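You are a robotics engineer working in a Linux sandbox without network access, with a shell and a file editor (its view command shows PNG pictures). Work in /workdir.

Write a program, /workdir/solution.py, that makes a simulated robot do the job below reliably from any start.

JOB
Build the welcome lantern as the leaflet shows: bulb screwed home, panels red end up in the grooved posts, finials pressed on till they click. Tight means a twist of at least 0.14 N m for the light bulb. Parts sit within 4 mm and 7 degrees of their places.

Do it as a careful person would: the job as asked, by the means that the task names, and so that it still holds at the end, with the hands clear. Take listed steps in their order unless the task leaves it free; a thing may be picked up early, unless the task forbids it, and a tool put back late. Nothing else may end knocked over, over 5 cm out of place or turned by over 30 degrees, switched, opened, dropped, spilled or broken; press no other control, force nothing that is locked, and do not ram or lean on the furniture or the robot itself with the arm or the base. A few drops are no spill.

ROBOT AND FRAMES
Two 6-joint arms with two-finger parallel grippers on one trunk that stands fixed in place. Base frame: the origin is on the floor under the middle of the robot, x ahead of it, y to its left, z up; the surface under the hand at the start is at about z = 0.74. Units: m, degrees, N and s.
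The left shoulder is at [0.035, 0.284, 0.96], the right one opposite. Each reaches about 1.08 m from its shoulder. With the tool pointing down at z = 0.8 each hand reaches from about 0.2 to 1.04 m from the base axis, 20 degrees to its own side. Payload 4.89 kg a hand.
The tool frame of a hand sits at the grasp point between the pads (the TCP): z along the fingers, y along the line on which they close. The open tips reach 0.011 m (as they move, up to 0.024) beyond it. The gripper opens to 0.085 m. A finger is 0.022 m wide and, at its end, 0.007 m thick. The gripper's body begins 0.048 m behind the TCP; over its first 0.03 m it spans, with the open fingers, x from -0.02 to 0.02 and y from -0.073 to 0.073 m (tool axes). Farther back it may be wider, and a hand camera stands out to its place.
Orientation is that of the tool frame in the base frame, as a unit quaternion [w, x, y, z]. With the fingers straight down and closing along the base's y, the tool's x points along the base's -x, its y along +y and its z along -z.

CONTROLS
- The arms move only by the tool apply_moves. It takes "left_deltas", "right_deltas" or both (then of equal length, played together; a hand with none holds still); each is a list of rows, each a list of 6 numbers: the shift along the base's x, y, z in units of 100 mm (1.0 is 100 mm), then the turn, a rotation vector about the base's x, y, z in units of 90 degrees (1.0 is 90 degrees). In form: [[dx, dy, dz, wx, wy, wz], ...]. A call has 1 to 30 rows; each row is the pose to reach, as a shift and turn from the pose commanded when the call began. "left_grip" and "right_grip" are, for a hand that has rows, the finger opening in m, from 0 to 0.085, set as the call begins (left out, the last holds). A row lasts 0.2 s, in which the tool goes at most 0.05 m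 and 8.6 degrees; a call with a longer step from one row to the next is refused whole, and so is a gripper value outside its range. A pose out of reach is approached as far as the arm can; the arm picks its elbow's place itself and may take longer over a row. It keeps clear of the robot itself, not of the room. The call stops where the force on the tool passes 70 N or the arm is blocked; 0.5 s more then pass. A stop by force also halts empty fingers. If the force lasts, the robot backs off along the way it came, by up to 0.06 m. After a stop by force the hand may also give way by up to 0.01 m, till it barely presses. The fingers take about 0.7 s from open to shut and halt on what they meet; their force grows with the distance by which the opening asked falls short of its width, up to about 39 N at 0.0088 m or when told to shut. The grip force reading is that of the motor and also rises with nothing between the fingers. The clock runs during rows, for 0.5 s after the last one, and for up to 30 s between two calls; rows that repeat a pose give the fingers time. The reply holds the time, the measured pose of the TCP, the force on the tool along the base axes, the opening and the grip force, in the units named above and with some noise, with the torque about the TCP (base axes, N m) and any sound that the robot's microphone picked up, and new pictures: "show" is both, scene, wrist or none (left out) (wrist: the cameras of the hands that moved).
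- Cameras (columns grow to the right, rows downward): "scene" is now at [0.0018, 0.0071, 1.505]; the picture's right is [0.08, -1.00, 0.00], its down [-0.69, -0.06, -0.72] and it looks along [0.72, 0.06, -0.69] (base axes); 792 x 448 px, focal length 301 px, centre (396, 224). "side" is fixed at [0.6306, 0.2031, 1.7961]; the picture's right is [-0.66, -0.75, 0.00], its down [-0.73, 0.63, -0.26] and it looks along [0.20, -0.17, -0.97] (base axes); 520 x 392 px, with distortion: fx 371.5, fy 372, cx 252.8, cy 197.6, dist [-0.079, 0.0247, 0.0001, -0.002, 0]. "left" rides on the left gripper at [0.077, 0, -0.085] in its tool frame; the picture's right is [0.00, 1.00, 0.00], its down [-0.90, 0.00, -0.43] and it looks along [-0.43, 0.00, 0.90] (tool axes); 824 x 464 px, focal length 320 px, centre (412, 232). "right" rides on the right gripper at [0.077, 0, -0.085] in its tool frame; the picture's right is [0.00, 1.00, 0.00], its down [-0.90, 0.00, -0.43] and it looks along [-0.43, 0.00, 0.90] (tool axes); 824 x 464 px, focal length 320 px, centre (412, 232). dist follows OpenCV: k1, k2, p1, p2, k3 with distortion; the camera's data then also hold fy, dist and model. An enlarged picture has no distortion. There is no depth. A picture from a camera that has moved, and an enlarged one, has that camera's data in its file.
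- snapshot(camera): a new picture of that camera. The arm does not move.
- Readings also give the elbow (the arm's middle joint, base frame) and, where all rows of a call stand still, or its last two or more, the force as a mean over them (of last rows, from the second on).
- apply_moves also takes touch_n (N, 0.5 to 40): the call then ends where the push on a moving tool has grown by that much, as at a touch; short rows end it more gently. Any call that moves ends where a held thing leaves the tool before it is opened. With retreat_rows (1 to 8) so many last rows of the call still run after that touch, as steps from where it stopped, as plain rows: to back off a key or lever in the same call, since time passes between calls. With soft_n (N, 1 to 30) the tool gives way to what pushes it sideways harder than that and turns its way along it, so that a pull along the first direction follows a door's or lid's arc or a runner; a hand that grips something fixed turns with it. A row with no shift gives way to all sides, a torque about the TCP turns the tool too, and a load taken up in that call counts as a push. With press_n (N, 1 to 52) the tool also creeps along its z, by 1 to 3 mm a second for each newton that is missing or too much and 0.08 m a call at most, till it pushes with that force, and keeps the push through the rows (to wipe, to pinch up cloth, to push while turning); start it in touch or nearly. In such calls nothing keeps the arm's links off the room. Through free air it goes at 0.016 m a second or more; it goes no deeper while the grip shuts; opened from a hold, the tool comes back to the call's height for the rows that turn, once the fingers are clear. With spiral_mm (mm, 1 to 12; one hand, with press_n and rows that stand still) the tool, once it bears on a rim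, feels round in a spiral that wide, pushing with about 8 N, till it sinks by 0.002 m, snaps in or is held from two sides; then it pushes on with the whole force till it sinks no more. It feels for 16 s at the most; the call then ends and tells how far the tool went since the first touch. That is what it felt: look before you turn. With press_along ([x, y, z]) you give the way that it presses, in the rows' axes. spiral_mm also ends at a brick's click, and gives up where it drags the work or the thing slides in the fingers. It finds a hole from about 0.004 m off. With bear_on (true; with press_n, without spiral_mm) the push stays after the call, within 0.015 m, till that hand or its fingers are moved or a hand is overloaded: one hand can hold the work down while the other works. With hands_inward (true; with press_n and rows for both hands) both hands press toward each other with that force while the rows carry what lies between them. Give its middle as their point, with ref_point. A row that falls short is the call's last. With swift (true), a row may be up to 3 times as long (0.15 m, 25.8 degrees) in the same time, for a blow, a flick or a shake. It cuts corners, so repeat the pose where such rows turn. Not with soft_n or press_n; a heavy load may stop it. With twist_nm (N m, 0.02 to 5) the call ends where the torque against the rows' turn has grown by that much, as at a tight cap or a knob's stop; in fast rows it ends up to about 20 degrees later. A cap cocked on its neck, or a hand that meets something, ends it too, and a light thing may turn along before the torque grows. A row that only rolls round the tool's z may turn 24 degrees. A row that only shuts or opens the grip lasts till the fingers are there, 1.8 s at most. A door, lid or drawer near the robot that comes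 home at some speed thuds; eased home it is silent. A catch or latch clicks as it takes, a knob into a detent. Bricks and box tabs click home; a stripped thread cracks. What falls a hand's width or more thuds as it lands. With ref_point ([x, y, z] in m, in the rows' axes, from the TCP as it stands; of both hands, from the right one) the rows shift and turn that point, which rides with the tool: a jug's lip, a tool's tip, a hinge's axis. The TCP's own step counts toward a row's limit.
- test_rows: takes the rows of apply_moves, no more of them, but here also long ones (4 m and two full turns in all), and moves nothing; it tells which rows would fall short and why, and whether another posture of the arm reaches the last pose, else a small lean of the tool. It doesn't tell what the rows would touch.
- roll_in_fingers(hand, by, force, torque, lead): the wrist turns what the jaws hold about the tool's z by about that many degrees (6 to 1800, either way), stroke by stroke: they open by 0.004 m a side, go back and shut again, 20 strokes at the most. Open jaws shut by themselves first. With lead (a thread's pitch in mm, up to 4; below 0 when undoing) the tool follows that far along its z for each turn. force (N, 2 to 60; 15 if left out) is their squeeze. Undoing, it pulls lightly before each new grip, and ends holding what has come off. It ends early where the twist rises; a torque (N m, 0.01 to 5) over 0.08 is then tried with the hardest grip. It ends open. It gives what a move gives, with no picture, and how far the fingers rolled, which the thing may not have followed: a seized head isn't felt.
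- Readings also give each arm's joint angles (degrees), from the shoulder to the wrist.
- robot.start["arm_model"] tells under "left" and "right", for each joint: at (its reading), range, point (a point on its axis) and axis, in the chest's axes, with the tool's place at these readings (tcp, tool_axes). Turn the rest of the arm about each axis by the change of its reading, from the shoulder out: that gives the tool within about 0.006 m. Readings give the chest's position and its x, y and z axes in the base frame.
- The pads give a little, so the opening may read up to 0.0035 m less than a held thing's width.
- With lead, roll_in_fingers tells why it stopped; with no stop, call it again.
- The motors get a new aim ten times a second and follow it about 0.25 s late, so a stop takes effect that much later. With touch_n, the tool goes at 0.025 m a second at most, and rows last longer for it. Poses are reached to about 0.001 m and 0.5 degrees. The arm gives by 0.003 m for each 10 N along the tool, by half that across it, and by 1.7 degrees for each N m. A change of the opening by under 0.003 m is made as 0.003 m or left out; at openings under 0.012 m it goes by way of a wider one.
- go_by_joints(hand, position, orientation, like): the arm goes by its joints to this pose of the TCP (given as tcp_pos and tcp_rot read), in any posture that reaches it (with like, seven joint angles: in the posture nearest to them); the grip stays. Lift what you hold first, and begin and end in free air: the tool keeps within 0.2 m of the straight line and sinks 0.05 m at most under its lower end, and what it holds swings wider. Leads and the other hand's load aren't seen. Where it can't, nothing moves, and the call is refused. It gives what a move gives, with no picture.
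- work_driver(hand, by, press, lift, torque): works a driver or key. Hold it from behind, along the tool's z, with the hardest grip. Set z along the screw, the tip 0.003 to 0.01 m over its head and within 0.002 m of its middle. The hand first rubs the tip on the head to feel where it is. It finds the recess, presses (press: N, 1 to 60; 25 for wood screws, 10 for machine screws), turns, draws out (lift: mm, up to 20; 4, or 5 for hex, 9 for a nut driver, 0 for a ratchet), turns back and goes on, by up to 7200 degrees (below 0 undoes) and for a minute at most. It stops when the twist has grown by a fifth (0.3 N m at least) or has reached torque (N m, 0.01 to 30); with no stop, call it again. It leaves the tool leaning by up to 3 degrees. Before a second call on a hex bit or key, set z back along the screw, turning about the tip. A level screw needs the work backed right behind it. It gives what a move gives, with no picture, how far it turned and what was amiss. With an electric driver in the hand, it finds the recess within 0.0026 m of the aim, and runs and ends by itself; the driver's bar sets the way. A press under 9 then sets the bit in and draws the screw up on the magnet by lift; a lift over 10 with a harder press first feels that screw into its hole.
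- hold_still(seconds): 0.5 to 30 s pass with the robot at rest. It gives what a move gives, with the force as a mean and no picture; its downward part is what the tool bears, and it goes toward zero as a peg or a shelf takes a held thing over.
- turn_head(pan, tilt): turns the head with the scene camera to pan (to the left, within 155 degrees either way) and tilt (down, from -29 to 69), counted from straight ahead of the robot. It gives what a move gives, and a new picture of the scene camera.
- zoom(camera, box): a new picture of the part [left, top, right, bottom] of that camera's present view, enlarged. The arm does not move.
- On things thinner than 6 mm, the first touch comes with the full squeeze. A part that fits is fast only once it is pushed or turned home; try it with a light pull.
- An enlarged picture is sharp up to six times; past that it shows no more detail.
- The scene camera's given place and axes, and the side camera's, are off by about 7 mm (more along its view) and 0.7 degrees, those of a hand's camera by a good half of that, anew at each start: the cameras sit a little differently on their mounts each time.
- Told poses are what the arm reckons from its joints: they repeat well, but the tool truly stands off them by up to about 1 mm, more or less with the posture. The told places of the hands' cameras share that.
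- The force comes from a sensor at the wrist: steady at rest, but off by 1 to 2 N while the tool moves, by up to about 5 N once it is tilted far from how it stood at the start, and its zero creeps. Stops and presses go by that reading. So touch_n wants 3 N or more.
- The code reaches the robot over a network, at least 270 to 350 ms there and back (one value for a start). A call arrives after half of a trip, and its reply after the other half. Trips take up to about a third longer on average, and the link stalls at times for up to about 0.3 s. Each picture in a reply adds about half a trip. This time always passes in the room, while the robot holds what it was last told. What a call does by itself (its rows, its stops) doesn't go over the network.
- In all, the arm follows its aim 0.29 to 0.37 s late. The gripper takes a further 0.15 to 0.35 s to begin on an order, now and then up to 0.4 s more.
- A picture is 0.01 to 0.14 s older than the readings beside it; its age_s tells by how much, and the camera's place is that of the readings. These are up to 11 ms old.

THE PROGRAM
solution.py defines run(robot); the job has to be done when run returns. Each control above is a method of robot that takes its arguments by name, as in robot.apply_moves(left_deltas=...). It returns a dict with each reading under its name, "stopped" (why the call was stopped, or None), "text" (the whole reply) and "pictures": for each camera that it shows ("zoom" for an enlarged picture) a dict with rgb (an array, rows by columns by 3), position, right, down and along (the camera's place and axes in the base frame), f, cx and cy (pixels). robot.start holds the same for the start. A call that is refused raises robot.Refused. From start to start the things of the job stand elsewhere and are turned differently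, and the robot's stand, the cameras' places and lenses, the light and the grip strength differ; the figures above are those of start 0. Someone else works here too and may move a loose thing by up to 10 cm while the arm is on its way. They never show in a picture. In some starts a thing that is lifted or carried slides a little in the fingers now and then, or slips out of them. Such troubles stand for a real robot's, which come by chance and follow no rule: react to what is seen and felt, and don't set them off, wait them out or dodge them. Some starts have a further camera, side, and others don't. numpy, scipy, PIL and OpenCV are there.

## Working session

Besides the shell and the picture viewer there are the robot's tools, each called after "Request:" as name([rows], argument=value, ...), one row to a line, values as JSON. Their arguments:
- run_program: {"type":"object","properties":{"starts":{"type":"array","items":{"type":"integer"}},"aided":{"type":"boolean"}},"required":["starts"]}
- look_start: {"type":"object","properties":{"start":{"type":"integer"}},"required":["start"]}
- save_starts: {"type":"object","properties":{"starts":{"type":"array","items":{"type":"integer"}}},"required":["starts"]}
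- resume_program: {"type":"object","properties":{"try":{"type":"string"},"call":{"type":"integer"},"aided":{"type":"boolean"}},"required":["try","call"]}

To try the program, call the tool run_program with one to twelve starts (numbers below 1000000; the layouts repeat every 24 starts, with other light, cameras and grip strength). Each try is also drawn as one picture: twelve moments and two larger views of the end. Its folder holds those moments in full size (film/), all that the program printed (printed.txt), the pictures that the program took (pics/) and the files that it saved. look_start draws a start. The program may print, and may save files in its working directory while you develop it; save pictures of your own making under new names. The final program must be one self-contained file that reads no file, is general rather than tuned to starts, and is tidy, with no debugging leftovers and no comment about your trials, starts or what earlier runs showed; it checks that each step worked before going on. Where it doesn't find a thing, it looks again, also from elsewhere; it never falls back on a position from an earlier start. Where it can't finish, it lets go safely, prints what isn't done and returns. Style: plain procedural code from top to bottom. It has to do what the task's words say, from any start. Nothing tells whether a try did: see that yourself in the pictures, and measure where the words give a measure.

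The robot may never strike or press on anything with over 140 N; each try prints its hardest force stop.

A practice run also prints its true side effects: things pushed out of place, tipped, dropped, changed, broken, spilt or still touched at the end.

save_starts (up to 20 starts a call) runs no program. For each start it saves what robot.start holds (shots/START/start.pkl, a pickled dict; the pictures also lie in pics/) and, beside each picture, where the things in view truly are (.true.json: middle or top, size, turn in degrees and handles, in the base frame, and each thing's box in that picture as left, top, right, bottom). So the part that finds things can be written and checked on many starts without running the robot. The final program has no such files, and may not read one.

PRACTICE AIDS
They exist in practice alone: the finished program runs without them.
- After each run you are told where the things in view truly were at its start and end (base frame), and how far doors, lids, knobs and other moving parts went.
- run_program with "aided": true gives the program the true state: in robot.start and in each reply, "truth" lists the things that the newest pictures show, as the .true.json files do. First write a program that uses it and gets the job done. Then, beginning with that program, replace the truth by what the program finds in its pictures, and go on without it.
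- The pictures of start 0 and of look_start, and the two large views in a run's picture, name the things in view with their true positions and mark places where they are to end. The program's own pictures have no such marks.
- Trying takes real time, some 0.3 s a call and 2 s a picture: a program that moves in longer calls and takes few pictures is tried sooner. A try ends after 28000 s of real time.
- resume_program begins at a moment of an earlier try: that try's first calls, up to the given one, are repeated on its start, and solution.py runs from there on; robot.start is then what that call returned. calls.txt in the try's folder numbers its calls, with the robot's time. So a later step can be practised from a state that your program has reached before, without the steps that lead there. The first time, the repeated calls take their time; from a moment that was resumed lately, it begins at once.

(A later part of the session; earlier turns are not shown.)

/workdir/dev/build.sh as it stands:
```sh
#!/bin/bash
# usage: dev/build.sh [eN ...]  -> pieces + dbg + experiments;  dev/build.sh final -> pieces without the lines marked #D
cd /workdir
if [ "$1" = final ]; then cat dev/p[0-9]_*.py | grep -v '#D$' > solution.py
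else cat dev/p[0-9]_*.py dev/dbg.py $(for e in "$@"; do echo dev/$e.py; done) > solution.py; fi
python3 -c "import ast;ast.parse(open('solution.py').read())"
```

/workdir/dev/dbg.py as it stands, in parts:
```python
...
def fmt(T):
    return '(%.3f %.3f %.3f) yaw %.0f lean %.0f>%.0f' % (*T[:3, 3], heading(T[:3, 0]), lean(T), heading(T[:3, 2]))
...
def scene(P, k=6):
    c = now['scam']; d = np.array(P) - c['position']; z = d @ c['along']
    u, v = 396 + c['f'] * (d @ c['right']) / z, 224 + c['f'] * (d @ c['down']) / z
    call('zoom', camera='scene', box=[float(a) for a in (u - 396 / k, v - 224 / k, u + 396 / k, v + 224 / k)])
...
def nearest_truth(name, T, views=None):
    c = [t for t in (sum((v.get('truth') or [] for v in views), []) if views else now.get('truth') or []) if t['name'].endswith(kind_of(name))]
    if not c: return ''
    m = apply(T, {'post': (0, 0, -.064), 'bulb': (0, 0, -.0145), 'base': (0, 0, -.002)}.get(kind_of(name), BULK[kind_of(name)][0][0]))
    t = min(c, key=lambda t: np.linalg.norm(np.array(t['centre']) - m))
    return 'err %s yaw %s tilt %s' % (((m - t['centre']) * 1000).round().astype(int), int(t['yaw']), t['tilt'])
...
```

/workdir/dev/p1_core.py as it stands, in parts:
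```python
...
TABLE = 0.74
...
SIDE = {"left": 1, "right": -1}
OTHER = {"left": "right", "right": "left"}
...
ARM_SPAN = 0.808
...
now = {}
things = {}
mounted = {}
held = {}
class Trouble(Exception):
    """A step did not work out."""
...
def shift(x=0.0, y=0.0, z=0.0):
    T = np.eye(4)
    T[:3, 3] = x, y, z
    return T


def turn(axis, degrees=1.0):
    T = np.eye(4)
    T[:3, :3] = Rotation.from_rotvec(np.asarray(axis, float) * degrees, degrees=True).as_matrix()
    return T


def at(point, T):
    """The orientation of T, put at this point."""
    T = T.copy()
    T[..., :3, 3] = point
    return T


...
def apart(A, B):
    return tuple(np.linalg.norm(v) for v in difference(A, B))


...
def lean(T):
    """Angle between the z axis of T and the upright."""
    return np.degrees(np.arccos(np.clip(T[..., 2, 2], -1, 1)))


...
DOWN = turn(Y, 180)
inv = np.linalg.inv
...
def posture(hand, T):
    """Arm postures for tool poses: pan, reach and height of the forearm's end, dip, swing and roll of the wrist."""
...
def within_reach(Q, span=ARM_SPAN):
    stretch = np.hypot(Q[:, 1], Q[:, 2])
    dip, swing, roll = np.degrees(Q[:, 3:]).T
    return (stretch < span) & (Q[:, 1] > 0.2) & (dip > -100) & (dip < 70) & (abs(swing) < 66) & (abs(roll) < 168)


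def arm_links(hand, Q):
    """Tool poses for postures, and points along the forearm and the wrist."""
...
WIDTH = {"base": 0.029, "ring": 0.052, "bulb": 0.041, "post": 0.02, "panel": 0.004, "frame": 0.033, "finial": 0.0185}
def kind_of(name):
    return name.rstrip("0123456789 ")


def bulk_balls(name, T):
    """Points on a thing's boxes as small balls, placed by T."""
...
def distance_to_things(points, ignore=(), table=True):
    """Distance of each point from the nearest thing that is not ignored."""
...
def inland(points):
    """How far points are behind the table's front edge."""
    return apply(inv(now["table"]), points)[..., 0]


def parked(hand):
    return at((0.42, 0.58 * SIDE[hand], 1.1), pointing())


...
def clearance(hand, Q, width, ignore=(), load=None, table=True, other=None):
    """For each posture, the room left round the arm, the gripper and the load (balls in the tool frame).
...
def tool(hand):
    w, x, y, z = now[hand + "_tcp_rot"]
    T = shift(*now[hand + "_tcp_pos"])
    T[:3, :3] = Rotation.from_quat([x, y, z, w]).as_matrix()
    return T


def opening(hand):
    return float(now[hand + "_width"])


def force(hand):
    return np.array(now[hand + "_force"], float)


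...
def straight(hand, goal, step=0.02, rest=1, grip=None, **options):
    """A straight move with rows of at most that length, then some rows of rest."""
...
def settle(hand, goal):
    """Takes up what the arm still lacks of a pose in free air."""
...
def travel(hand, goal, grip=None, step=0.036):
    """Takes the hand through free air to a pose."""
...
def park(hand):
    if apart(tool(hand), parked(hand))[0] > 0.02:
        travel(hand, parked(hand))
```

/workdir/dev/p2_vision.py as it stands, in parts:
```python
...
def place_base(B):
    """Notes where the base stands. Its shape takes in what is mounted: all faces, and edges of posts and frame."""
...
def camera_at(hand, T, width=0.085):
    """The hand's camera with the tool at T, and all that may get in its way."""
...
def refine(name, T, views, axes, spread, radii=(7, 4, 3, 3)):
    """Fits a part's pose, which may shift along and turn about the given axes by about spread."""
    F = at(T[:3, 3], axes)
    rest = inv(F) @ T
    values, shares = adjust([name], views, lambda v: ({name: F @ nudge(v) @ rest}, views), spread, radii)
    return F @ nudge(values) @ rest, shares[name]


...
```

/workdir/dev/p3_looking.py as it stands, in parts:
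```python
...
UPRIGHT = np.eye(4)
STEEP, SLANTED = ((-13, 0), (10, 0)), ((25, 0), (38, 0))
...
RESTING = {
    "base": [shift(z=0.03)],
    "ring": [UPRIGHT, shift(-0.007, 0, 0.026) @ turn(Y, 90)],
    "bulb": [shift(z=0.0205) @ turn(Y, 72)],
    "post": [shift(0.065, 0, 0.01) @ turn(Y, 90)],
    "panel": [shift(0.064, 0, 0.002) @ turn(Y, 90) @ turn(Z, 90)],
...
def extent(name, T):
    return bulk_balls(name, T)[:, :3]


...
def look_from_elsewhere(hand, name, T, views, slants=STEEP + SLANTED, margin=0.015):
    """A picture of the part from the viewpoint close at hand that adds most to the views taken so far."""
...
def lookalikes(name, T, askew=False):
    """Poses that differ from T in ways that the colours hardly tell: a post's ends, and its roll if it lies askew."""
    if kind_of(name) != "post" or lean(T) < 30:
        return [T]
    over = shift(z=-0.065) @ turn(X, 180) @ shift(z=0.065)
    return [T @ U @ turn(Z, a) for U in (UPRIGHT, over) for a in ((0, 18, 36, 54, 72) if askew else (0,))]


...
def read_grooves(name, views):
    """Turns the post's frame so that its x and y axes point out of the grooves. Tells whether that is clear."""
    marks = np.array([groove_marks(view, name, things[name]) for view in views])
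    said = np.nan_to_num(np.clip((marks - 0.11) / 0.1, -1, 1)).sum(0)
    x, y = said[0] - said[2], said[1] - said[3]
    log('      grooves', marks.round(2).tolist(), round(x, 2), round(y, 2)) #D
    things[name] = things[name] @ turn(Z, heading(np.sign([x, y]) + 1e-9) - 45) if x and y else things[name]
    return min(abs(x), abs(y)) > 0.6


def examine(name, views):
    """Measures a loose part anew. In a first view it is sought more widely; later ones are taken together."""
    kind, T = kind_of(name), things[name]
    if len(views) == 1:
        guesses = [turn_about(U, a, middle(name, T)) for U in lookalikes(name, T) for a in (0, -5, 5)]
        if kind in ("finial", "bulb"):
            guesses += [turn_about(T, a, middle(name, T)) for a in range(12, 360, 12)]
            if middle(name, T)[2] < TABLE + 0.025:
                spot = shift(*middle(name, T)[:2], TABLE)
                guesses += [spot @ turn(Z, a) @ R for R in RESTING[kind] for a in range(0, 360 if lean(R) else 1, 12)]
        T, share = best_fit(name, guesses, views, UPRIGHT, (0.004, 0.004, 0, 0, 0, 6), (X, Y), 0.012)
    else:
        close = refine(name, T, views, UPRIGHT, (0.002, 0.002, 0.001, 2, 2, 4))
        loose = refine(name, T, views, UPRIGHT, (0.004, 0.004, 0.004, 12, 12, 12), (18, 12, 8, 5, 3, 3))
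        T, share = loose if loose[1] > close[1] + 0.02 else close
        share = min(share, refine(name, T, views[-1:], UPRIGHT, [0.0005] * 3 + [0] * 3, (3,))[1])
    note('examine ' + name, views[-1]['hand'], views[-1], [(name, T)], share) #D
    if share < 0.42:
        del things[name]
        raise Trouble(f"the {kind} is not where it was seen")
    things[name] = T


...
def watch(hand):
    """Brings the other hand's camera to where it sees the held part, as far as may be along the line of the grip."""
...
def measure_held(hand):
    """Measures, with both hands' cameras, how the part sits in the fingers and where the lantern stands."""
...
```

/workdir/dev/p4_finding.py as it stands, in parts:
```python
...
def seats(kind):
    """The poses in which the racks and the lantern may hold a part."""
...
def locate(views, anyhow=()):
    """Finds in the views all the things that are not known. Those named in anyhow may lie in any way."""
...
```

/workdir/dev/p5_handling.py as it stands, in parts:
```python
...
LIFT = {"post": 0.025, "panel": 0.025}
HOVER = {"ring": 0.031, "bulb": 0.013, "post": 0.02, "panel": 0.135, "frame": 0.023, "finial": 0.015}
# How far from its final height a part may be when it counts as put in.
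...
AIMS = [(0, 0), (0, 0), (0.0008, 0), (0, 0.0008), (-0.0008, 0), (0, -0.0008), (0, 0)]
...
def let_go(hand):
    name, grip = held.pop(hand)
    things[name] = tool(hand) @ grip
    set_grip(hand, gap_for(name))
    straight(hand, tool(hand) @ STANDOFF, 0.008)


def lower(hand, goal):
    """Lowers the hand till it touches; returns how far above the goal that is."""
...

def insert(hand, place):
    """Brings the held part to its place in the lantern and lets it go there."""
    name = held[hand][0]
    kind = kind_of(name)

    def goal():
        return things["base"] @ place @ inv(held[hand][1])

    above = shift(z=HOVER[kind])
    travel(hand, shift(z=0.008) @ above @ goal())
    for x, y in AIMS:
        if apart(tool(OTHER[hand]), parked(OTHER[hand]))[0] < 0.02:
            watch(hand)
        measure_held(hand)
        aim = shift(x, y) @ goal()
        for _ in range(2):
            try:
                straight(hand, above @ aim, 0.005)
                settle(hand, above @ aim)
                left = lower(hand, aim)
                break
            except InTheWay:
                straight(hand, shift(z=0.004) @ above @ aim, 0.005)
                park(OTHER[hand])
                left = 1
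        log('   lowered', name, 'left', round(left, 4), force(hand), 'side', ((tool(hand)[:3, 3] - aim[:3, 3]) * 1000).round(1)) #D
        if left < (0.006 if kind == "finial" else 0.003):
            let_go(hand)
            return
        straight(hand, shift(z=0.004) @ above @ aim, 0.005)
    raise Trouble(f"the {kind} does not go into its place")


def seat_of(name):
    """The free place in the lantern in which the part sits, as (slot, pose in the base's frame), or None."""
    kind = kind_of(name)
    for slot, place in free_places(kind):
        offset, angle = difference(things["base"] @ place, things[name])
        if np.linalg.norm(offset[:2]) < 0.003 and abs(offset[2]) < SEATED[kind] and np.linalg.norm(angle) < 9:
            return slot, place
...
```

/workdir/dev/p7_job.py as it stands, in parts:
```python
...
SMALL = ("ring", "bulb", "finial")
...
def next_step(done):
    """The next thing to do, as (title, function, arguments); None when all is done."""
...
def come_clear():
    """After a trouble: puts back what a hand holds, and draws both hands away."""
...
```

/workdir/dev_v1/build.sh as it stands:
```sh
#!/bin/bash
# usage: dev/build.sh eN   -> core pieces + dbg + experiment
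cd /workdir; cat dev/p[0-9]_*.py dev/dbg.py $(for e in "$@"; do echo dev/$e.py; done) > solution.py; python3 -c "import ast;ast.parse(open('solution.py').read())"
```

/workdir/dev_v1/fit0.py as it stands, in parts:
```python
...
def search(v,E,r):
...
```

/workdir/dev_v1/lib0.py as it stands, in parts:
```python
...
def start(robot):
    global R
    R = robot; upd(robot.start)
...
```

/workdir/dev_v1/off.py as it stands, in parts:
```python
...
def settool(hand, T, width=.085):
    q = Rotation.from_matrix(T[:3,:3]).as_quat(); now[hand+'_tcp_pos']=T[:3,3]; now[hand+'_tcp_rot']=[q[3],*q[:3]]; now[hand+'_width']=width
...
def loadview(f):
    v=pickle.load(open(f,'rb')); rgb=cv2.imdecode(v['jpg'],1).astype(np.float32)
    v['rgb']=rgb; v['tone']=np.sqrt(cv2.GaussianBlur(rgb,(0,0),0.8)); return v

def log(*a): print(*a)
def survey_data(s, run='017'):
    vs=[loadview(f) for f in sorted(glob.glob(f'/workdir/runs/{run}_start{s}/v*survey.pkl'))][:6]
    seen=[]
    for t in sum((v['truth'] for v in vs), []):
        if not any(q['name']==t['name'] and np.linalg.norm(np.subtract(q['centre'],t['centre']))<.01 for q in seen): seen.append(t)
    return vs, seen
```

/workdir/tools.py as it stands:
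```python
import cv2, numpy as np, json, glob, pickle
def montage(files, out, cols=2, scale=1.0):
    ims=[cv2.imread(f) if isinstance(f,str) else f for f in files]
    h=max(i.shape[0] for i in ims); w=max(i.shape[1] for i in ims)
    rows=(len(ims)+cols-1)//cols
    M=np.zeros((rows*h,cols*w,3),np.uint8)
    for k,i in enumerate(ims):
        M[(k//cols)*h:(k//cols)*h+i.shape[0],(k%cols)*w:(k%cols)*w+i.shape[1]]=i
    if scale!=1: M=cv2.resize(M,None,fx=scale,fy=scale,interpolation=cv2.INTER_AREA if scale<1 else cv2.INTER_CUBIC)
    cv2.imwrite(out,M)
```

View /workdir/pics/m.png

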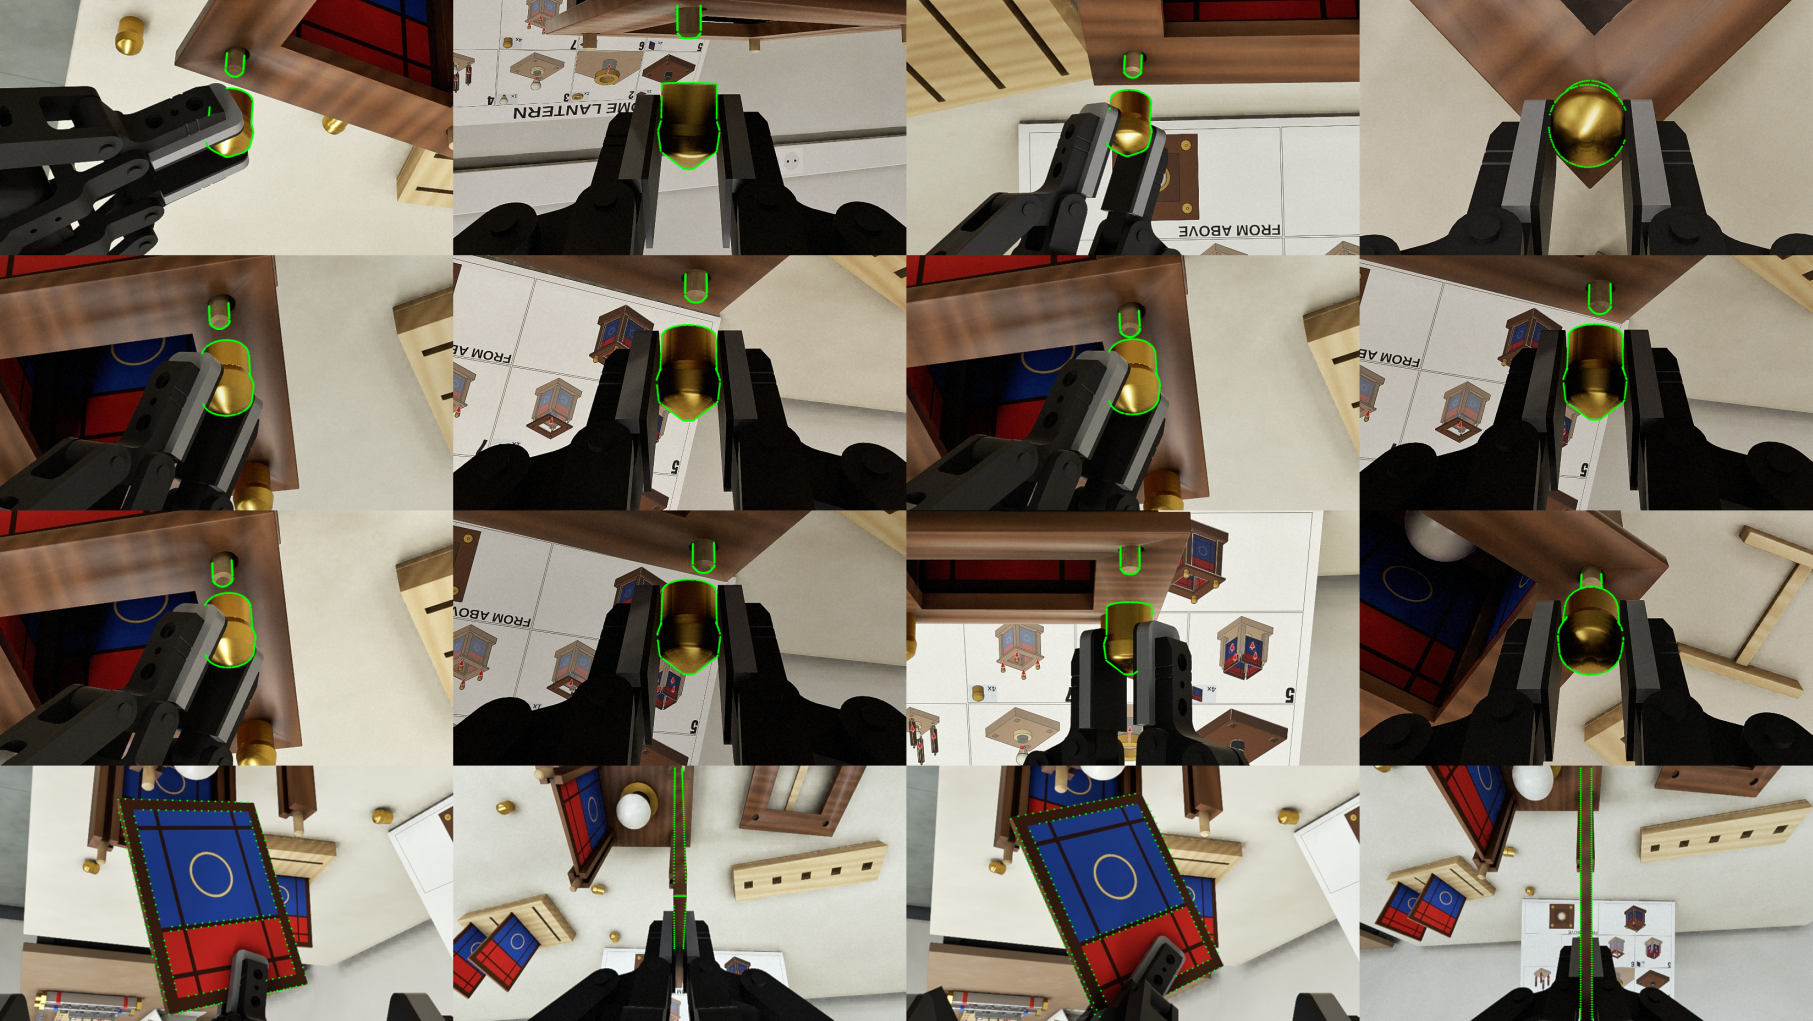

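```bash
cd /workdir && cat > dev/ed.py <<'E'
def sub(f,a,b,n=1):
    f=f if '/' in f else __import__('glob').glob(f'/workdir/dev/{f}_*.py')[0]
    s=open(f).read(); assert s.count(a)>=1,(f,a); open(f,'w').write(s.replace(a,b,n))
def redef(f,name,text):
    """replace a top-level function (or append it after another one when name is 'after X')"""
    import re
    f=__import__('glob').glob(f'/workdir/dev/{f}_*.py')[0]; s=open(f).read()
    after=name.startswith('after '); name=name.split()[-1]
    m=re.search(r'^def '+name+r'\(.*?(?=\n\n\n|\Z)',s,re.S|re.M); assert m,name
    new=(m.group(0).rstrip('\n')+'\n\n\n' if after else '')+text.strip('\n')
    rest=s[m.end():]
    if not text.strip(): rest=rest[3:]
    open(f,'w').write(s[:m.start()]+new+(rest or '\n'))
E
python3 - <<'E'
exec(open('/workdir/dev/ed.py').read())
sub('p5','HOVER = {"ring": 0.031, "bulb": 0.013, "post": 0.02, "panel": 0.135, "frame": 0.023, "finial": 0.015}','HOVER = {"ring": 0.038, "bulb": 0.02, "post": 0.027, "panel": 0.156, "frame": 0.03, "finial": 0.021}')
redef('p5','insert','''
def insert(hand, place):
    """Brings the held part to its place in the lantern and lets it go there."""
    name = held[hand][0]
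    kind = kind_of(name)
    above = shift(z=HOVER[kind])

    def goal():
        return things["base"] @ place @ inv(held[hand][1])

    travel(hand, above @ goal())
    for x, y in AIMS:
        if apart(tool(OTHER[hand]), parked(OTHER[hand]))[0] < 0.02:
            watch(hand)
        measure_held(hand)
        distance, angle = apart(tool(hand), above @ goal())
        if distance > 0.004 or angle > 3:
            park(OTHER[hand])
            travel(hand, above @ goal())
            watch(hand)
            measure_held(hand)
        aim = shift(x, y) @ goal()
        for _ in range(2):
            try:
                straight(hand, above @ aim, 0.005)
                settle(hand, above @ aim)
                left = lower(hand, aim)
                break
            except InTheWay:
                straight(hand, above @ aim, 0.005)
                park(OTHER[hand])
                left = 1
        log('   lowered', name, 'left', round(left, 4), force(hand), 'side', ((tool(hand)[:3, 3] - aim[:3, 3]) * 1000).round(1)) #D
        if left < (0.006 if kind == "finial" else 0.003):
            let_go(hand)
            return
        straight(hand, above @ aim, 0.005)
    raise Trouble(f"the {kind} does not go into its place")
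''')
E
cat > dev/t10.py <<'E'
exec(open('/workdir/dev/off.py').read())
note=lambda tag,hand,view,items,share: print(tag,fmt(items[0][1]),round(share,2),nearest_truth(*items[0]))
for run,ks in (('018_start3',(83,84,85)),('018_start3',(74,75,76)),('018_start1',(73,74,75)),('018_start1',(82,83,84)),('018_start1',(91,92,93)),('018_start1',(100,101,102))):
    vs=[]
    for k in ks:
        f=glob.glob(f'runs/{run}/v{k:03d}_*.pkl')[0]; v=loadview(f); name='panel '+f[-5]; now['truth']=v['truth']
        if not vs:
            things.clear(); things.update(v['around']); things[name]=min(seats('panel'),key=lambda T:apart(T,v['around'][name])[0])
        vs.append(v); examine(name,vs)
E
python3 dev/t10.py
```

```text
examine panel 2 (0.946 -0.351 0.873) yaw 8 lean 0>0 0.56 err [ 2 -2  0] yaw 8 tilt 3
examine panel 2 (0.944 -0.351 0.873) yaw 8 lean 2>-82 0.82 err [0 1 0] yaw 8 tilt 3
examine panel 2 (0.944 -0.351 0.872) yaw 8 lean 3>-82 0.83 err [0 1 0] yaw 8 tilt 3
examine panel 1 (0.930 -0.251 0.873) yaw 8 lean 0>0 0.9 err [ 0 -1  0] yaw 8 tilt 2
examine panel 1 (0.931 -0.251 0.873) yaw 8 lean 0>-20 0.7 err [ 0 -1  0] yaw 8 tilt 2
examine panel 1 (0.931 -0.252 0.873) yaw 8 lean 3>-80 0.78 err [1 1 0] yaw 8 tilt 2
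examine panel 1 (0.895 -0.175 0.873) yaw 8 lean 0>0 0.56 err [ 1 -2  0] yaw 9 tilt 2
examine panel 1 (0.894 -0.175 0.873) yaw 9 lean 2>-83 0.84 err [0 1 0] yaw 9 tilt 2
examine panel 1 (0.895 -0.175 0.873) yaw 9 lean 3>-81 0.84 err [0 1 0] yaw 9 tilt 2
examine panel 2 (0.902 -0.225 0.873) yaw 8 lean 0>0 0.64 err [ 0 -3  0] yaw 9 tilt 2
examine panel 2 (0.902 -0.224 0.873) yaw 8 lean 2>-80 0.8 err [0 0 0] yaw 9 tilt 2
examine panel 2 (0.902 -0.225 0.873) yaw 8 lean 3>-80 0.74 err [0 0 0] yaw 9 tilt 2
examine panel 3 (0.910 -0.274 0.873) yaw 9 lean 0>0 0.93 err [ 1 -2  0] yaw 9 tilt 3
examine panel 3 (0.910 -0.274 0.873) yaw 9 lean 0>135 0.54 err [ 1 -2  0] yaw 9 tilt 3
examine panel 3 (0.909 -0.274 0.874) yaw 9 lean 3>-75 0.81 err [-1  1  1] yaw 9 tilt 3
examine panel 4 (0.918 -0.313 0.873) yaw 8 lean 0>0 0.59 err [2 3 0] yaw 9 tilt 3
examine panel 4 (0.916 -0.313 0.873) yaw 8 lean 2>99 0.9 err [0 1 0] yaw 9 tilt 3
examine panel 4 (0.916 -0.313 0.873) yaw 8 lean 3>99 0.83 err [0 0 0] yaw 9 tilt 3
```

```bash
cd /workdir && python3 - <<'E'
import pickle,json,glob
for s in range(12):
    t=json.load(open(glob.glob(f'shots/{s}/pics/*scene.true.json')[0])) if glob.glob(f'shots/{s}/pics/*scene.true.json') else None
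    if s==0: print(glob.glob(f'shots/{s}/*')+glob.glob(f'shots/{s}/pics/*'), str(t)[:900])
E
grep -h "cal view\|calibrated" runs/018_start*/log.txt | grep calibrated | cut -c1-150; grep -h grooves runs/018_start*/log.txt | head -20; grep -h "examine" runs/018_start[124]/log.txt | awk '{for(i=1;i<=NF;i++) if($i=="share" && $(i+1)<0.6) print}' | cut -c1-140
```

```text
['shots/0/start.pkl', 'shots/0/pics', 'shots/0/pics/000_scene.png', 'shots/0/pics/000_left.json', 'shots/0/pics/000_left.png', 'shots/0/pics/000_side.true.json', 'shots/0/pics/000_scene.json', 'shots/0/pics/000_scene.true.json', 'shots/0/pics/000_right.true.json', 'shots/0/pics/000_right.png', 'shots/0/pics/000_left.true.json', 'shots/0/pics/000_side.json', 'shots/0/pics/000_right.json', 'shots/0/pics/000_side.png'] {'time_s': 0.0, 'things': [{'name': 'lantern base', 'centre': [0.751, -0.001, 0.768], 'size': [0.15, 0.15, 0.056], 'yaw': -118.0, 'tilt': 0, 'foot_top_z': [0.74, 0.796], 'box': [385, 205, 444, 252]}, {'name': 'brass ring', 'centre': [0.634, -0.237, 0.747], 'size': [0.048, 0.048, 0.014], 'yaw': -141.0, 'tilt': 0, 'foot_top_z': [0.74, 0.754], 'box': [480, 251, 497, 267]}, {'name': 'grooved post', 'centre': [0.871, 0.448, 0.828], 'size': [0.02, 0.02, 0.162], 'yaw': -89.0, 'tilt': 0, 'foot_top_z': [0.747, 0.909], 'box': [286, 165, 301, 200]}, {'name': 'silk panel', 'centre': [0.863, -0.199, 0.809], 'size': [0.098, 0.004, 0.128], 'yaw': -2.0, 'tilt': 2, 'foot_top_z': [0.745, 0.873], 'box': [468, 175, 478, 216]}, {'name': 'grooved post', 'centre': [0.872, 0.398, 0.828], 'size': [0.02, 0.02, 0.162], 'yaw': 1.0, 'tilt': 0, 'foot_top_z': [0.747, 0.909], 'box': [300, 165, 314, 200]}, {'name': 'sil
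calibrated left 5 [0.0017, -0.0013, -0.0043, -0.1148, -0.1903, -0.0096, -0.0006, -0.0013, -0.1536] {'base': np.float64(0.8920540531214928)}
calibrated right 5 [0.002, -0.0012, -0.0003, 0.0559, -0.0507, 0.1964, 0.0001, 0.0015, 0.1039] {'base': np.float64(0.8523215030961824)}
calibrated left 6 [-0.0014, 0.0017, -0.0028, 0.1376, 0.1311, -0.2549, 0.0008, 0.0004, 0.4104] {'base': np.float64(0.8613330271428636)}
calibrated right 5 [-0.0008, 0.0045, -0.0015, 0.183, 0.0588, -0.12, -0.0006, -0.0002, -0.0757] {'base': np.float64(0.8919206516789948)}
calibrated left 6 [0.0019, 0.0042, -0.006, 0.2113, 0.1724, 0.0831, -0.0015, -0.006, -0.0087] {'base': np.float64(0.9108044920275586)}
calibrated right 5 [-0.0007, -0.0008, -0.0032, 0.1569, -0.3981, 0.1025, 0.0, 0.0023, 0.1192] {'base': np.float64(0.8771150918485574)}
calibrated left 5 [0.0024, 0.0026, -0.0066, 0.0267, -0.24, -0.2447, -0.0009, -0.0031, 0.6897] {'base': np.float64(0.8796588417982926)}
calibrated right 6 [-0.0003, 0.0019, 0.0045, -0.2125, -0.1875, -0.1715, 0.0016, -0.0001, -0.4831] {'base': np.float64(0.8493484780312976)}
      grooves [[nan, nan, nan, nan], [nan, -0.01, -0.06, nan]] 1.0 -1.0
      grooves [[nan, nan, nan, nan], [nan, 1.32, 1.32, nan]] -1.0 1.0
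      grooves [[nan, nan, nan, nan], [nan, 1.41, -0.05, nan]] 1.0 1.0
      grooves [[nan, nan, nan, nan], [nan, 0.03, -0.05, nan]] 1.0 -0.82
      grooves [[nan, nan, nan, nan], [nan, -0.0, -0.07, nan]] 1.0 -1.0
      grooves [[nan, nan, nan, nan], [nan, 1.19, 1.31, nan]] -1.0 1.0
      grooves [[nan, nan, nan, nan], [nan, 1.47, -0.03, nan]] 1.0 1.0
      grooves [[nan, nan, nan, nan], [nan, -0.0, -0.05, nan]] 1.0 -1.0
      grooves [[-0.06, nan, nan, nan], [-0.06, 1.21, nan, nan]] -2.0 1.0
      grooves [[0.43, nan, nan, nan], [1.38, -0.03, nan, nan]] 2.0 -1.0
      grooves [[nan, nan, nan, nan], [-0.03, 0.01, nan, nan]] -1.0 -1.0
      grooves [[-0.04, nan, nan, nan], [-0.04, 1.24, nan, nan]] -2.0 1.0
 28 t 354 examine bulb left (0.780 0.400 0.760) yaw -179 lean 72>179 share 0.51 err [ 1 -1  0] yaw -29 tilt 72
 65 t 732 examine post 4 left (0.912 0.301 0.892) yaw -24 lean 0>-55 share 0.57 err [1 0 0] yaw -114 tilt 0
 73 t 799 examine panel 1 right (0.895 -0.175 0.873) yaw 8 lean 0>0 share 0.56 err [ 1 -2  0] yaw 9 tilt 2
100 t1009 examine panel 4 right (0.916 -0.313 0.873) yaw 8 lean 0>0 share 0.56 err [0 3 0] yaw 9 tilt 3
157 t1445 examine finial 4 right (0.618 -0.236 0.740) yaw -72 lean 0>0 share 0.51 err [2 0 0] yaw -110 tilt 0
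 25 t 309 examine bulb left (0.752 0.224 0.761) yaw -92 lean 72>-104 share 0.56 err [0 0 0] yaw 44 tilt 72
 35 t 478 examine post 1 left (0.926 0.452 0.892) yaw -3 lean 0>138 share 0.59 err [0 0 0] yaw -93 tilt 0
 62 t 694 examine post 4 left (0.921 0.353 0.892) yaw -3 lean 0>147 share 0.59 err [0 0 0] yaw -93 tilt 0
 80 t 830 examine panel 2 right (0.854 -0.201 0.874) yaw 1 lean 1>29 share 0.59 err [-2 -4  1] yaw 1 tilt 3
163 t1476 examine finial 4 right (0.668 -0.207 0.740) yaw 129 lean 0>0 share 0.48 err [1 0 0] yaw -73 tilt 0
  9 t 148 examine finial 3 right (0.675 -0.078 0.748) yaw 105 lean 83>138 share 0.47 err [ 1 -1  1] yaw -42 tilt 84
```

```bash
cd /workdir && python3 - <<'E'
exec(open('/workdir/dev/ed.py').read())
sub('p3','''    if kind_of(name) != "post" or lean(T) < 30:
        return [T]
''','''    if kind_of(name) == "panel" and lean(T) < 5:
        return [T @ shift(z=-0.128) @ turn(X, a) @ shift(z=0.128) for a in (0, -2.5, 2.5)]
    if kind_of(name) != "post" or lean(T) < 30:
        return [T]
''')
sub('p3','''differ from T in ways that the colours hardly tell: a post's ends, and its roll if it lies askew."""''','''the colours hardly tell from T: a panel's lean, a post's ends, and its roll if it lies askew."""''')
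sub('p3','''        share = min(share, refine(name, T, views[-1:], UPRIGHT, [0.0005] * 3 + [0] * 3, (3,))[1])
''','''        share = refine(name, T, views[-1:], UPRIGHT, (0.001, 0.001, 0.0005, 0, 0, 0), (6, 3, 3))[1]
''')
sub('p3','(marks - 0.11) / 0.1','(marks - 0.17) / 0.14')
E
cat > dev/mklay.py <<'E'
exec(open('/workdir/dev/off.py').read())
log=lambda *a:None
L={}
for s in range(24,36):
    vs,tr=survey_data(s); things.clear(); locate(vs)
    L[s-24]=(dict(things),now['table'],now['table top'].copy())
pickle.dump(L,open('/workdir/dev/layouts.pkl','wb'))
E
cat > dev/sim.py <<'E'
# planning-only simulator: perfect knowledge, no pictures
exec(open('/workdir/dev/off.py').read())
import time
LOG=[]
def log(*a): LOG.append(' '.join(map(str,a)))
def note(*a): pass
def call(control, **a):
    now['text']=''; now['t']=now.get('t',0)+1; stopped=None
    if control=='apply_moves':
        for h in SIDE:
            if h+'_deltas' in a:
                r=np.array(a[h+'_deltas'][-1]); T=tool(h); w=opening(h)
                if h+'_grip' in a:
                    w=a[h+'_grip']
                    if w==0 and now.get('aim'): w=WIDTH[kind_of(now['aim'])]
                settool(h, at(T[:3,3]+r[:3]/10, turn(r[3:]*90)@T), w)
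                if not within_reach(posture(h,tool(h)),0.817)[0]: log('UNREACH',h,fmt(tool(h)@DOWN)); now['bad']=now.get('bad',0)+1
        if 'press_n' in a: now['clicked']=True
    if control=='roll_in_fingers': stopped='torque asked for'
    return {'stopped':stopped,'text':''}
for h in SIDE: now[h+'_force']=[0,0,0]; now[h+'_grip_force']=0
def take_picture(hand, points=None, margin=0): return camera_at(hand, tool(hand), opening(hand))
def examine(name, views): now['aim']=name
def read_grooves(name, views): return True
def measure_held(hand): pass
def find_base_again(hand):
    look_from_elsewhere(hand,'base',things['base'],[]); place_base(things['base'])
def bulb_height(hand):
    look_from_elsewhere(hand, "bulb", things['bulb'], [], SLANTED); return 0.0606
def lower(hand, goal): straight(hand, goal); return 0.0
def check_seated(hand, name):
    if seat_of(name): mounted[name]=seat_of(name); place_base(things['base'])
def look_again(): raise RuntimeError('lost')
LAY=pickle.load(open('/workdir/dev/layouts.pkl','rb'))
def setup(k, seed=None):
    things.clear(); mounted.clear(); held.clear(); LOG.clear(); now['bad']=0; now['t']=0
    T,now['table'],now['table top']=LAY[k]; things.update({n:U.copy() for n,U in T.items()}); place_base(things['base'])
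    for h in SIDE: settool(h,parked(h))
    if seed is not None:
        rng=np.random.default_rng(seed)
        for n in [n for n in things if kind_of(n) in SMALL]: del things[n]
        for n in ['ring','bulb']+['finial %d'%i for i in (1,2,3,4)]: scatter(n,rng)
def scatter(n,rng,box=((.61,-.45),(1.04,.33)),room=0.025,rest=None):
    things.pop(n,None)
    while True:
        R=RESTING[kind_of(n)][int(n=='finial 3')] if rest is None else rest
        U=shift(*rng.uniform(*box),TABLE)@turn(Z,rng.uniform(0,360))@R
        P=extent(n,U)
        if distance_to_things(P,table=False).min()>room and inland(P).min()>.02 and np.hypot(*U[:2,3])<1.06: things[n]=U; return
def go(done=None, until=None):
    done=done or {'survey'}; out=[]
    while (step:=next_step(done)) and len(out)<2:
        title,action,args=step
        if title==until: break
        log('=====',title); where=fmt(things[title]) if title in things else ''
        try: action(*args); done.add(title)
        except Trouble as e:
            out.append(f'{title} {where}: {e}'); come_clear()
    return out
if __name__=='__main__':
    for a in sys.argv[1:]:
        k,seed=(list(map(int,a.split(':')))+[None])[:2]
        t0=time.time(); setup(k,seed); out=go()
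        print(a,out or 'ok','aside',[l.split('(')[0].split('down')[1].strip() for l in LOG if 'set down' in l],'unreach',now['bad'],'%.0fs'%(time.time()-t0),flush=True)
E
python3 dev/mklay.py && (OMP_NUM_THREADS=1 python3 dev/sim.py 0 1 2 3 4 5 > /tmp/a.txt 2>&1 & OMP_NUM_THREADS=1 python3 dev/sim.py 6 7 8 9 10 11 > /tmp/b.txt 2>&1; wait; cat /tmp/a.txt /tmp/b.txt)
```

```text
0 ['finial 1 (0.726 0.148 0.740) yaw 142 lean 0>0: no free way for the left hand', 'finial 1 (0.726 0.148 0.740) yaw 142 lean 0>0: no free way for the left hand'] aside ['base', 'bulb', 'finial 1', 'finial 1'] unreach 0 15s
1 ok aside ['ring', 'bulb', 'base', 'finial 4'] unreach 0 20s
2 ok aside ['finial 4', 'base', 'finial 1'] unreach 0 18s
3 ok aside ['ring', 'base', 'bulb', 'finial 4'] unreach 0 18s
4 ok aside ['finial 1', 'base', 'finial 4'] unreach 0 18s
5 ok aside ['finial 3', 'base'] unreach 0 13s
6 ok aside ['ring', 'finial 1', 'finial 3', 'base', 'bulb'] unreach 0 22s
7 ok aside ['bulb', 'base', 'finial 2'] unreach 0 14s
8 ok aside ['finial 1', 'bulb', 'base'] unreach 0 18s
9 ok aside ['finial 4', 'base', 'finial 2'] unreach 0 18s
10 ok aside ['finial 1', 'base'] unreach 0 16s
11 ['finial 4 (0.707 -0.139 0.740) yaw 83 lean 0>0: no free way for the right hand', 'finial 4 (0.707 -0.139 0.740) yaw 83 lean 0>0: no free way for the right hand'] aside ['finial 1', 'finial 2', 'base', 'finial 4', 'finial 4'] unreach 0 22s
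```

```bash
cd /workdir && cat > dev/t11.py <<'E'
__name__='x'; exec(open('/workdir/dev/sim.py').read())
import traceback
_route=route
def route(hand,goal,width):
    try: return _route(hand,goal,width)
    except Trouble:
        first,last=posture(hand,tool(hand))[0],posture(hand,goal)[0]
        load = bulk_balls(*held[hand]) if hand in held else None
        print('ROUTE',hand,held.keys(),fmt(tool(hand)@DOWN),'->',fmt(goal@DOWN),width,clearance(hand,np.array([first,last]),width,load=load).round(4),[f.name for f in traceback.extract_stack()[2:]])
        raise
for a in sys.argv[1:]:
    k,seed=(list(map(int,a.split(':')))+[None])[:2]
    setup(k,seed); print(go()); print(*LOG[-8:],sep='\n'); print(fmt(things['base']))
E
OMP_NUM_THREADS=1 python3 dev/t11.py 0 11
```

```text
ROUTE left dict_keys(['left']) (0.726 0.148 0.788) yaw -15 lean 0>165 -> (0.784 0.023 0.962) yaw -20 lean 0>160 0.0185 [0.011  0.0132] ['mount', 'insert', 'travel', 'route']
ROUTE left dict_keys(['left']) (0.726 0.148 0.788) yaw -15 lean 0>165 -> (0.784 0.023 0.962) yaw -20 lean 0>160 0.0185 [0.011  0.0132] ['mount', 'insert', 'travel', 'route']
['finial 1 (0.726 0.148 0.740) yaw 142 lean 0>0: no free way for the left hand', 'finial 1 (0.726 0.148 0.740) yaw 142 lean 0>0: no free way for the left hand']
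===== finial 1
   grip finial 1 left (0.726 0.148 0.773) yaw -15 lean 0>165 [0. 0.]
   closed on finial 1 0.0185 0 [0. 0. 0.] off [0. 0. 0.]
   set down finial 1 (0.726 0.148 0.740) yaw 142 lean 0>0 left 0.0
===== finial 1
   grip finial 1 left (0.726 0.148 0.773) yaw -15 lean 0>165 [0. 0.]
   closed on finial 1 0.0185 0 [0. 0. 0.] off [0. 0. 0.]
   set down finial 1 (0.726 0.148 0.740) yaw 142 lean 0>0 left 0.0
(0.710 0.000 0.770) yaw -28 lean 0>0
ROUTE right dict_keys(['right']) (0.706 -0.141 0.789) yaw 45 lean 8>-135 -> (0.783 -0.022 0.963) yaw 21 lean 8>-159 0.0185 [0.0092 0.0136] ['mount', 'insert', 'travel', 'route']
ROUTE right dict_keys(['right']) (0.706 -0.141 0.789) yaw 45 lean 8>-135 -> (0.783 -0.022 0.963) yaw 21 lean 8>-159 0.0185 [0.0092 0.0136] ['mount', 'insert', 'travel', 'route']
['finial 4 (0.707 -0.139 0.740) yaw 83 lean 0>0: no free way for the right hand', 'finial 4 (0.707 -0.139 0.740) yaw 83 lean 0>0: no free way for the right hand']
===== finial 4
   grip finial 4 right (0.706 -0.141 0.774) yaw 45 lean 8>-135 [0. 0.]
   closed on finial 4 0.0185 0 [0. 0. 0.] off [ 0.  0. -0.]
   set down finial 4 (0.707 -0.139 0.740) yaw 83 lean 0>0 left 0.0
===== finial 4
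   grip finial 4 right (0.706 -0.141 0.774) yaw 45 lean 8>-135 [0. 0.]
   closed on finial 4 0.0185 0 [0. 0. 0.] off [ 0.  0. -0.]
   set down finial 4 (0.707 -0.139 0.740) yaw 83 lean 0>0 left 0.0
(0.710 0.000 0.770) yaw 29 lean 0>0
```

```bash
cd /workdir && python3 - <<'E'
exec(open('/workdir/dev/ed.py').read())
redef('p1','route','''
def route(hand, goal, width):
    """Postures along a free way to the goal: straight if it can be, else raised, drawn in or stepping aside."""
    first, last = posture(hand, tool(hand))[0], posture(hand, goal)[0]
    load = bulk_balls(*held[hand]) if hand in held else None
    ends = clearance(hand, np.array([first, last]), width, load=load)

    def via(q, rise, back):
        height = min(q[2] + rise, 0.6)
        return np.r_[q[0], min(max(q[1] - back, 0.25), np.sqrt(ARM_SPAN ** 2 - height ** 2)), height, q[3:]]

    def aside(q):
        Q = np.array([via(q + np.eye(6)[0] * pan, 0.01, back) for pan in (0, -0.04, 0.04) for back in (0, -0.03, 0.03)])
        return Q[clearance(hand, Q, width, load=load, table=False).argmax()]

    rises = (0, 0.04, 0.09, 0.15, 0.23, 0.32)
    ways = sorted(itertools.product(rises, rises, (0, 0.12)), key=sum)
    best = (-1.0, None)
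    for (a, b), (up, over, back) in itertools.product([(first, last), (aside(first), aside(last))], ways):
        corners = [first, a, via(a, up, 0), via(a, up, back), via(b, over, back), via(b, over, 0), b, last]
        Q = np.vstack([np.linspace(p, q, int(np.max(abs(q - p) * [70, 100, 100, 25, 25, 15])) + 2)[1:]
                       for p, q in zip(corners, corners[1:])])
        path = arm_links(hand, Q)[0][:, :3, 3]
        if back and hand in held and inland(path).min() < min(inland(path[[0, -1]]).min(), 0.08):
            continue
        wanted = np.minimum(ends[0] + 0.3 * np.linalg.norm(path - tool(hand)[:3, 3], axis=1),
                            ends[1] + 0.3 * np.linalg.norm(path - goal[:3, 3], axis=1))
        room = clearance(hand, Q, width, load=load)
        spare = (room - np.minimum(wanted - 0.003, 0.03)).min()
        if spare >= 0:
            return Q
        if spare > best[0] and room.min() > min(0.008, ends.min() - 0.001):
            best = (spare, Q)
    if best[1] is None:
        raise Trouble("no free way for the " + hand + " hand")
    return best[1]
''')
E
cat > dev/par.sh <<'E'
#!/bin/bash
# usage: dev/par.sh script.py args...  (splits args over two processes)
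s=$1; shift; a=(); b=(); i=0
for x in "$@"; do if (( i % 2 )); then b+=($x); else a+=($x); fi; i=$((i+1)); done
export OMP_NUM_THREADS=1
python3 $s "${a[@]}" > /tmp/a.txt 2>&1 & python3 $s "${b[@]}" > /tmp/b.txt 2>&1; wait; cat /tmp/a.txt /tmp/b.txt
E
chmod +x dev/par.sh; dev/par.sh dev/sim.py 0 11 $(for k in 0 1 2 3 4 5 6 7 8 9 10 11; do echo $k:$k $k:1$k $k:2$k; done)
```

```text
0 ok aside ['base', 'bulb', 'finial 2'] unreach 0 16s
0:0 ok aside ['finial 1', 'base', 'bulb', 'finial 2'] unreach 0 16s
0:20 ok aside ['base', 'bulb', 'finial 1', 'finial 2'] unreach 0 20s
1:11 ok aside ['ring', 'finial 1', 'finial 3', 'finial 4', 'base', 'finial 2'] unreach 0 20s
2:2 ok aside ['bulb', 'base'] unreach 0 15s
2:22 ok aside ['finial 1', 'base'] unreach 0 16s
3:13 ok aside ['finial 2', 'finial 4', 'base', 'finial 1'] unreach 0 20s
4:4 ok aside ['finial 4', 'base', 'finial 1'] unreach 0 16s
4:24 ok aside ['finial 1', 'base'] unreach 0 17s
5:15 ['ring (0.992 -0.146 0.740) yaw 83 lean 0>0: the ring is out of reach', 'ring (0.992 -0.146 0.740) yaw 83 lean 0>0: the ring is out of reach'] aside ['finial 2', 'base'] unreach 0 3s
6:6 ok aside ['base'] unreach 0 16s
6:26 ok aside ['ring', 'finial 1', 'base', 'bulb', 'finial 2'] unreach 0 21s
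7:17 ok aside ['finial 1', 'finial 3', 'base'] unreach 0 14s
8:8 ok aside ['base', 'finial 2'] unreach 0 20s
8:28 ok aside ['base', 'bulb', 'finial 1'] unreach 0 22s
9:19 ok aside ['finial 2', 'finial 3', 'base'] unreach 0 22s
10:10 ok aside ['base'] unreach 0 16s
10:210 ok aside ['base', 'finial 4'] unreach 0 17s
11:111 ok aside ['base', 'finial 4'] unreach 0 21s
11 ok aside ['finial 1', 'finial 2', 'base'] unreach 0 22s
0:10 ok aside ['base'] unreach 0 13s
1:1 ok aside ['bulb', 'finial 3', 'finial 4', 'base', 'finial 1'] unreach 0 19s
1:21 ok aside ['ring', 'finial 2', 'base', 'finial 1'] unreach 0 19s
2:12 ok aside ['finial 1', 'base', 'finial 2', 'finial 4'] unreach 0 17s
3:3 ok aside ['base', 'finial 2'] unreach 0 18s
3:23 ok aside ['ring', 'finial 2', 'base', 'finial 1', 'finial 4'] unreach 0 19s
4:14 ok aside ['base', 'finial 4'] unreach 0 15s
5:5 ok aside ['base', 'finial 4'] unreach 0 14s
5:25 ok aside ['finial 1', 'finial 2', 'base', 'finial 4'] unreach 0 17s
6:16 ok aside ['ring', 'finial 4', 'base', 'finial 1'] unreach 0 18s
7:7 ok aside ['finial 1', 'finial 2', 'base'] unreach 0 14s
7:27 ok aside ['finial 1', 'finial 2', 'finial 3', 'finial 4', 'base', 'bulb'] unreach 0 17s
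8:18 ok aside ['base', 'finial 4'] unreach 0 19s
9:9 ok aside ['base', 'bulb'] unreach 0 23s
9:29 ok aside ['ring', 'finial 1', 'finial 4', 'base', 'finial 2'] unreach 0 21s
10:110 ok aside ['ring', 'base', 'bulb', 'finial 4'] unreach 0 15s
11:11 ok aside ['ring', 'finial 1', 'base', 'bulb', 'finial 2'] unreach 0 23s
11:211 ok aside ['bulb', 'finial 3', 'base'] unreach 0 21s
```

```bash
cd /workdir && dev/build.sh
```

```text
(no output)
```

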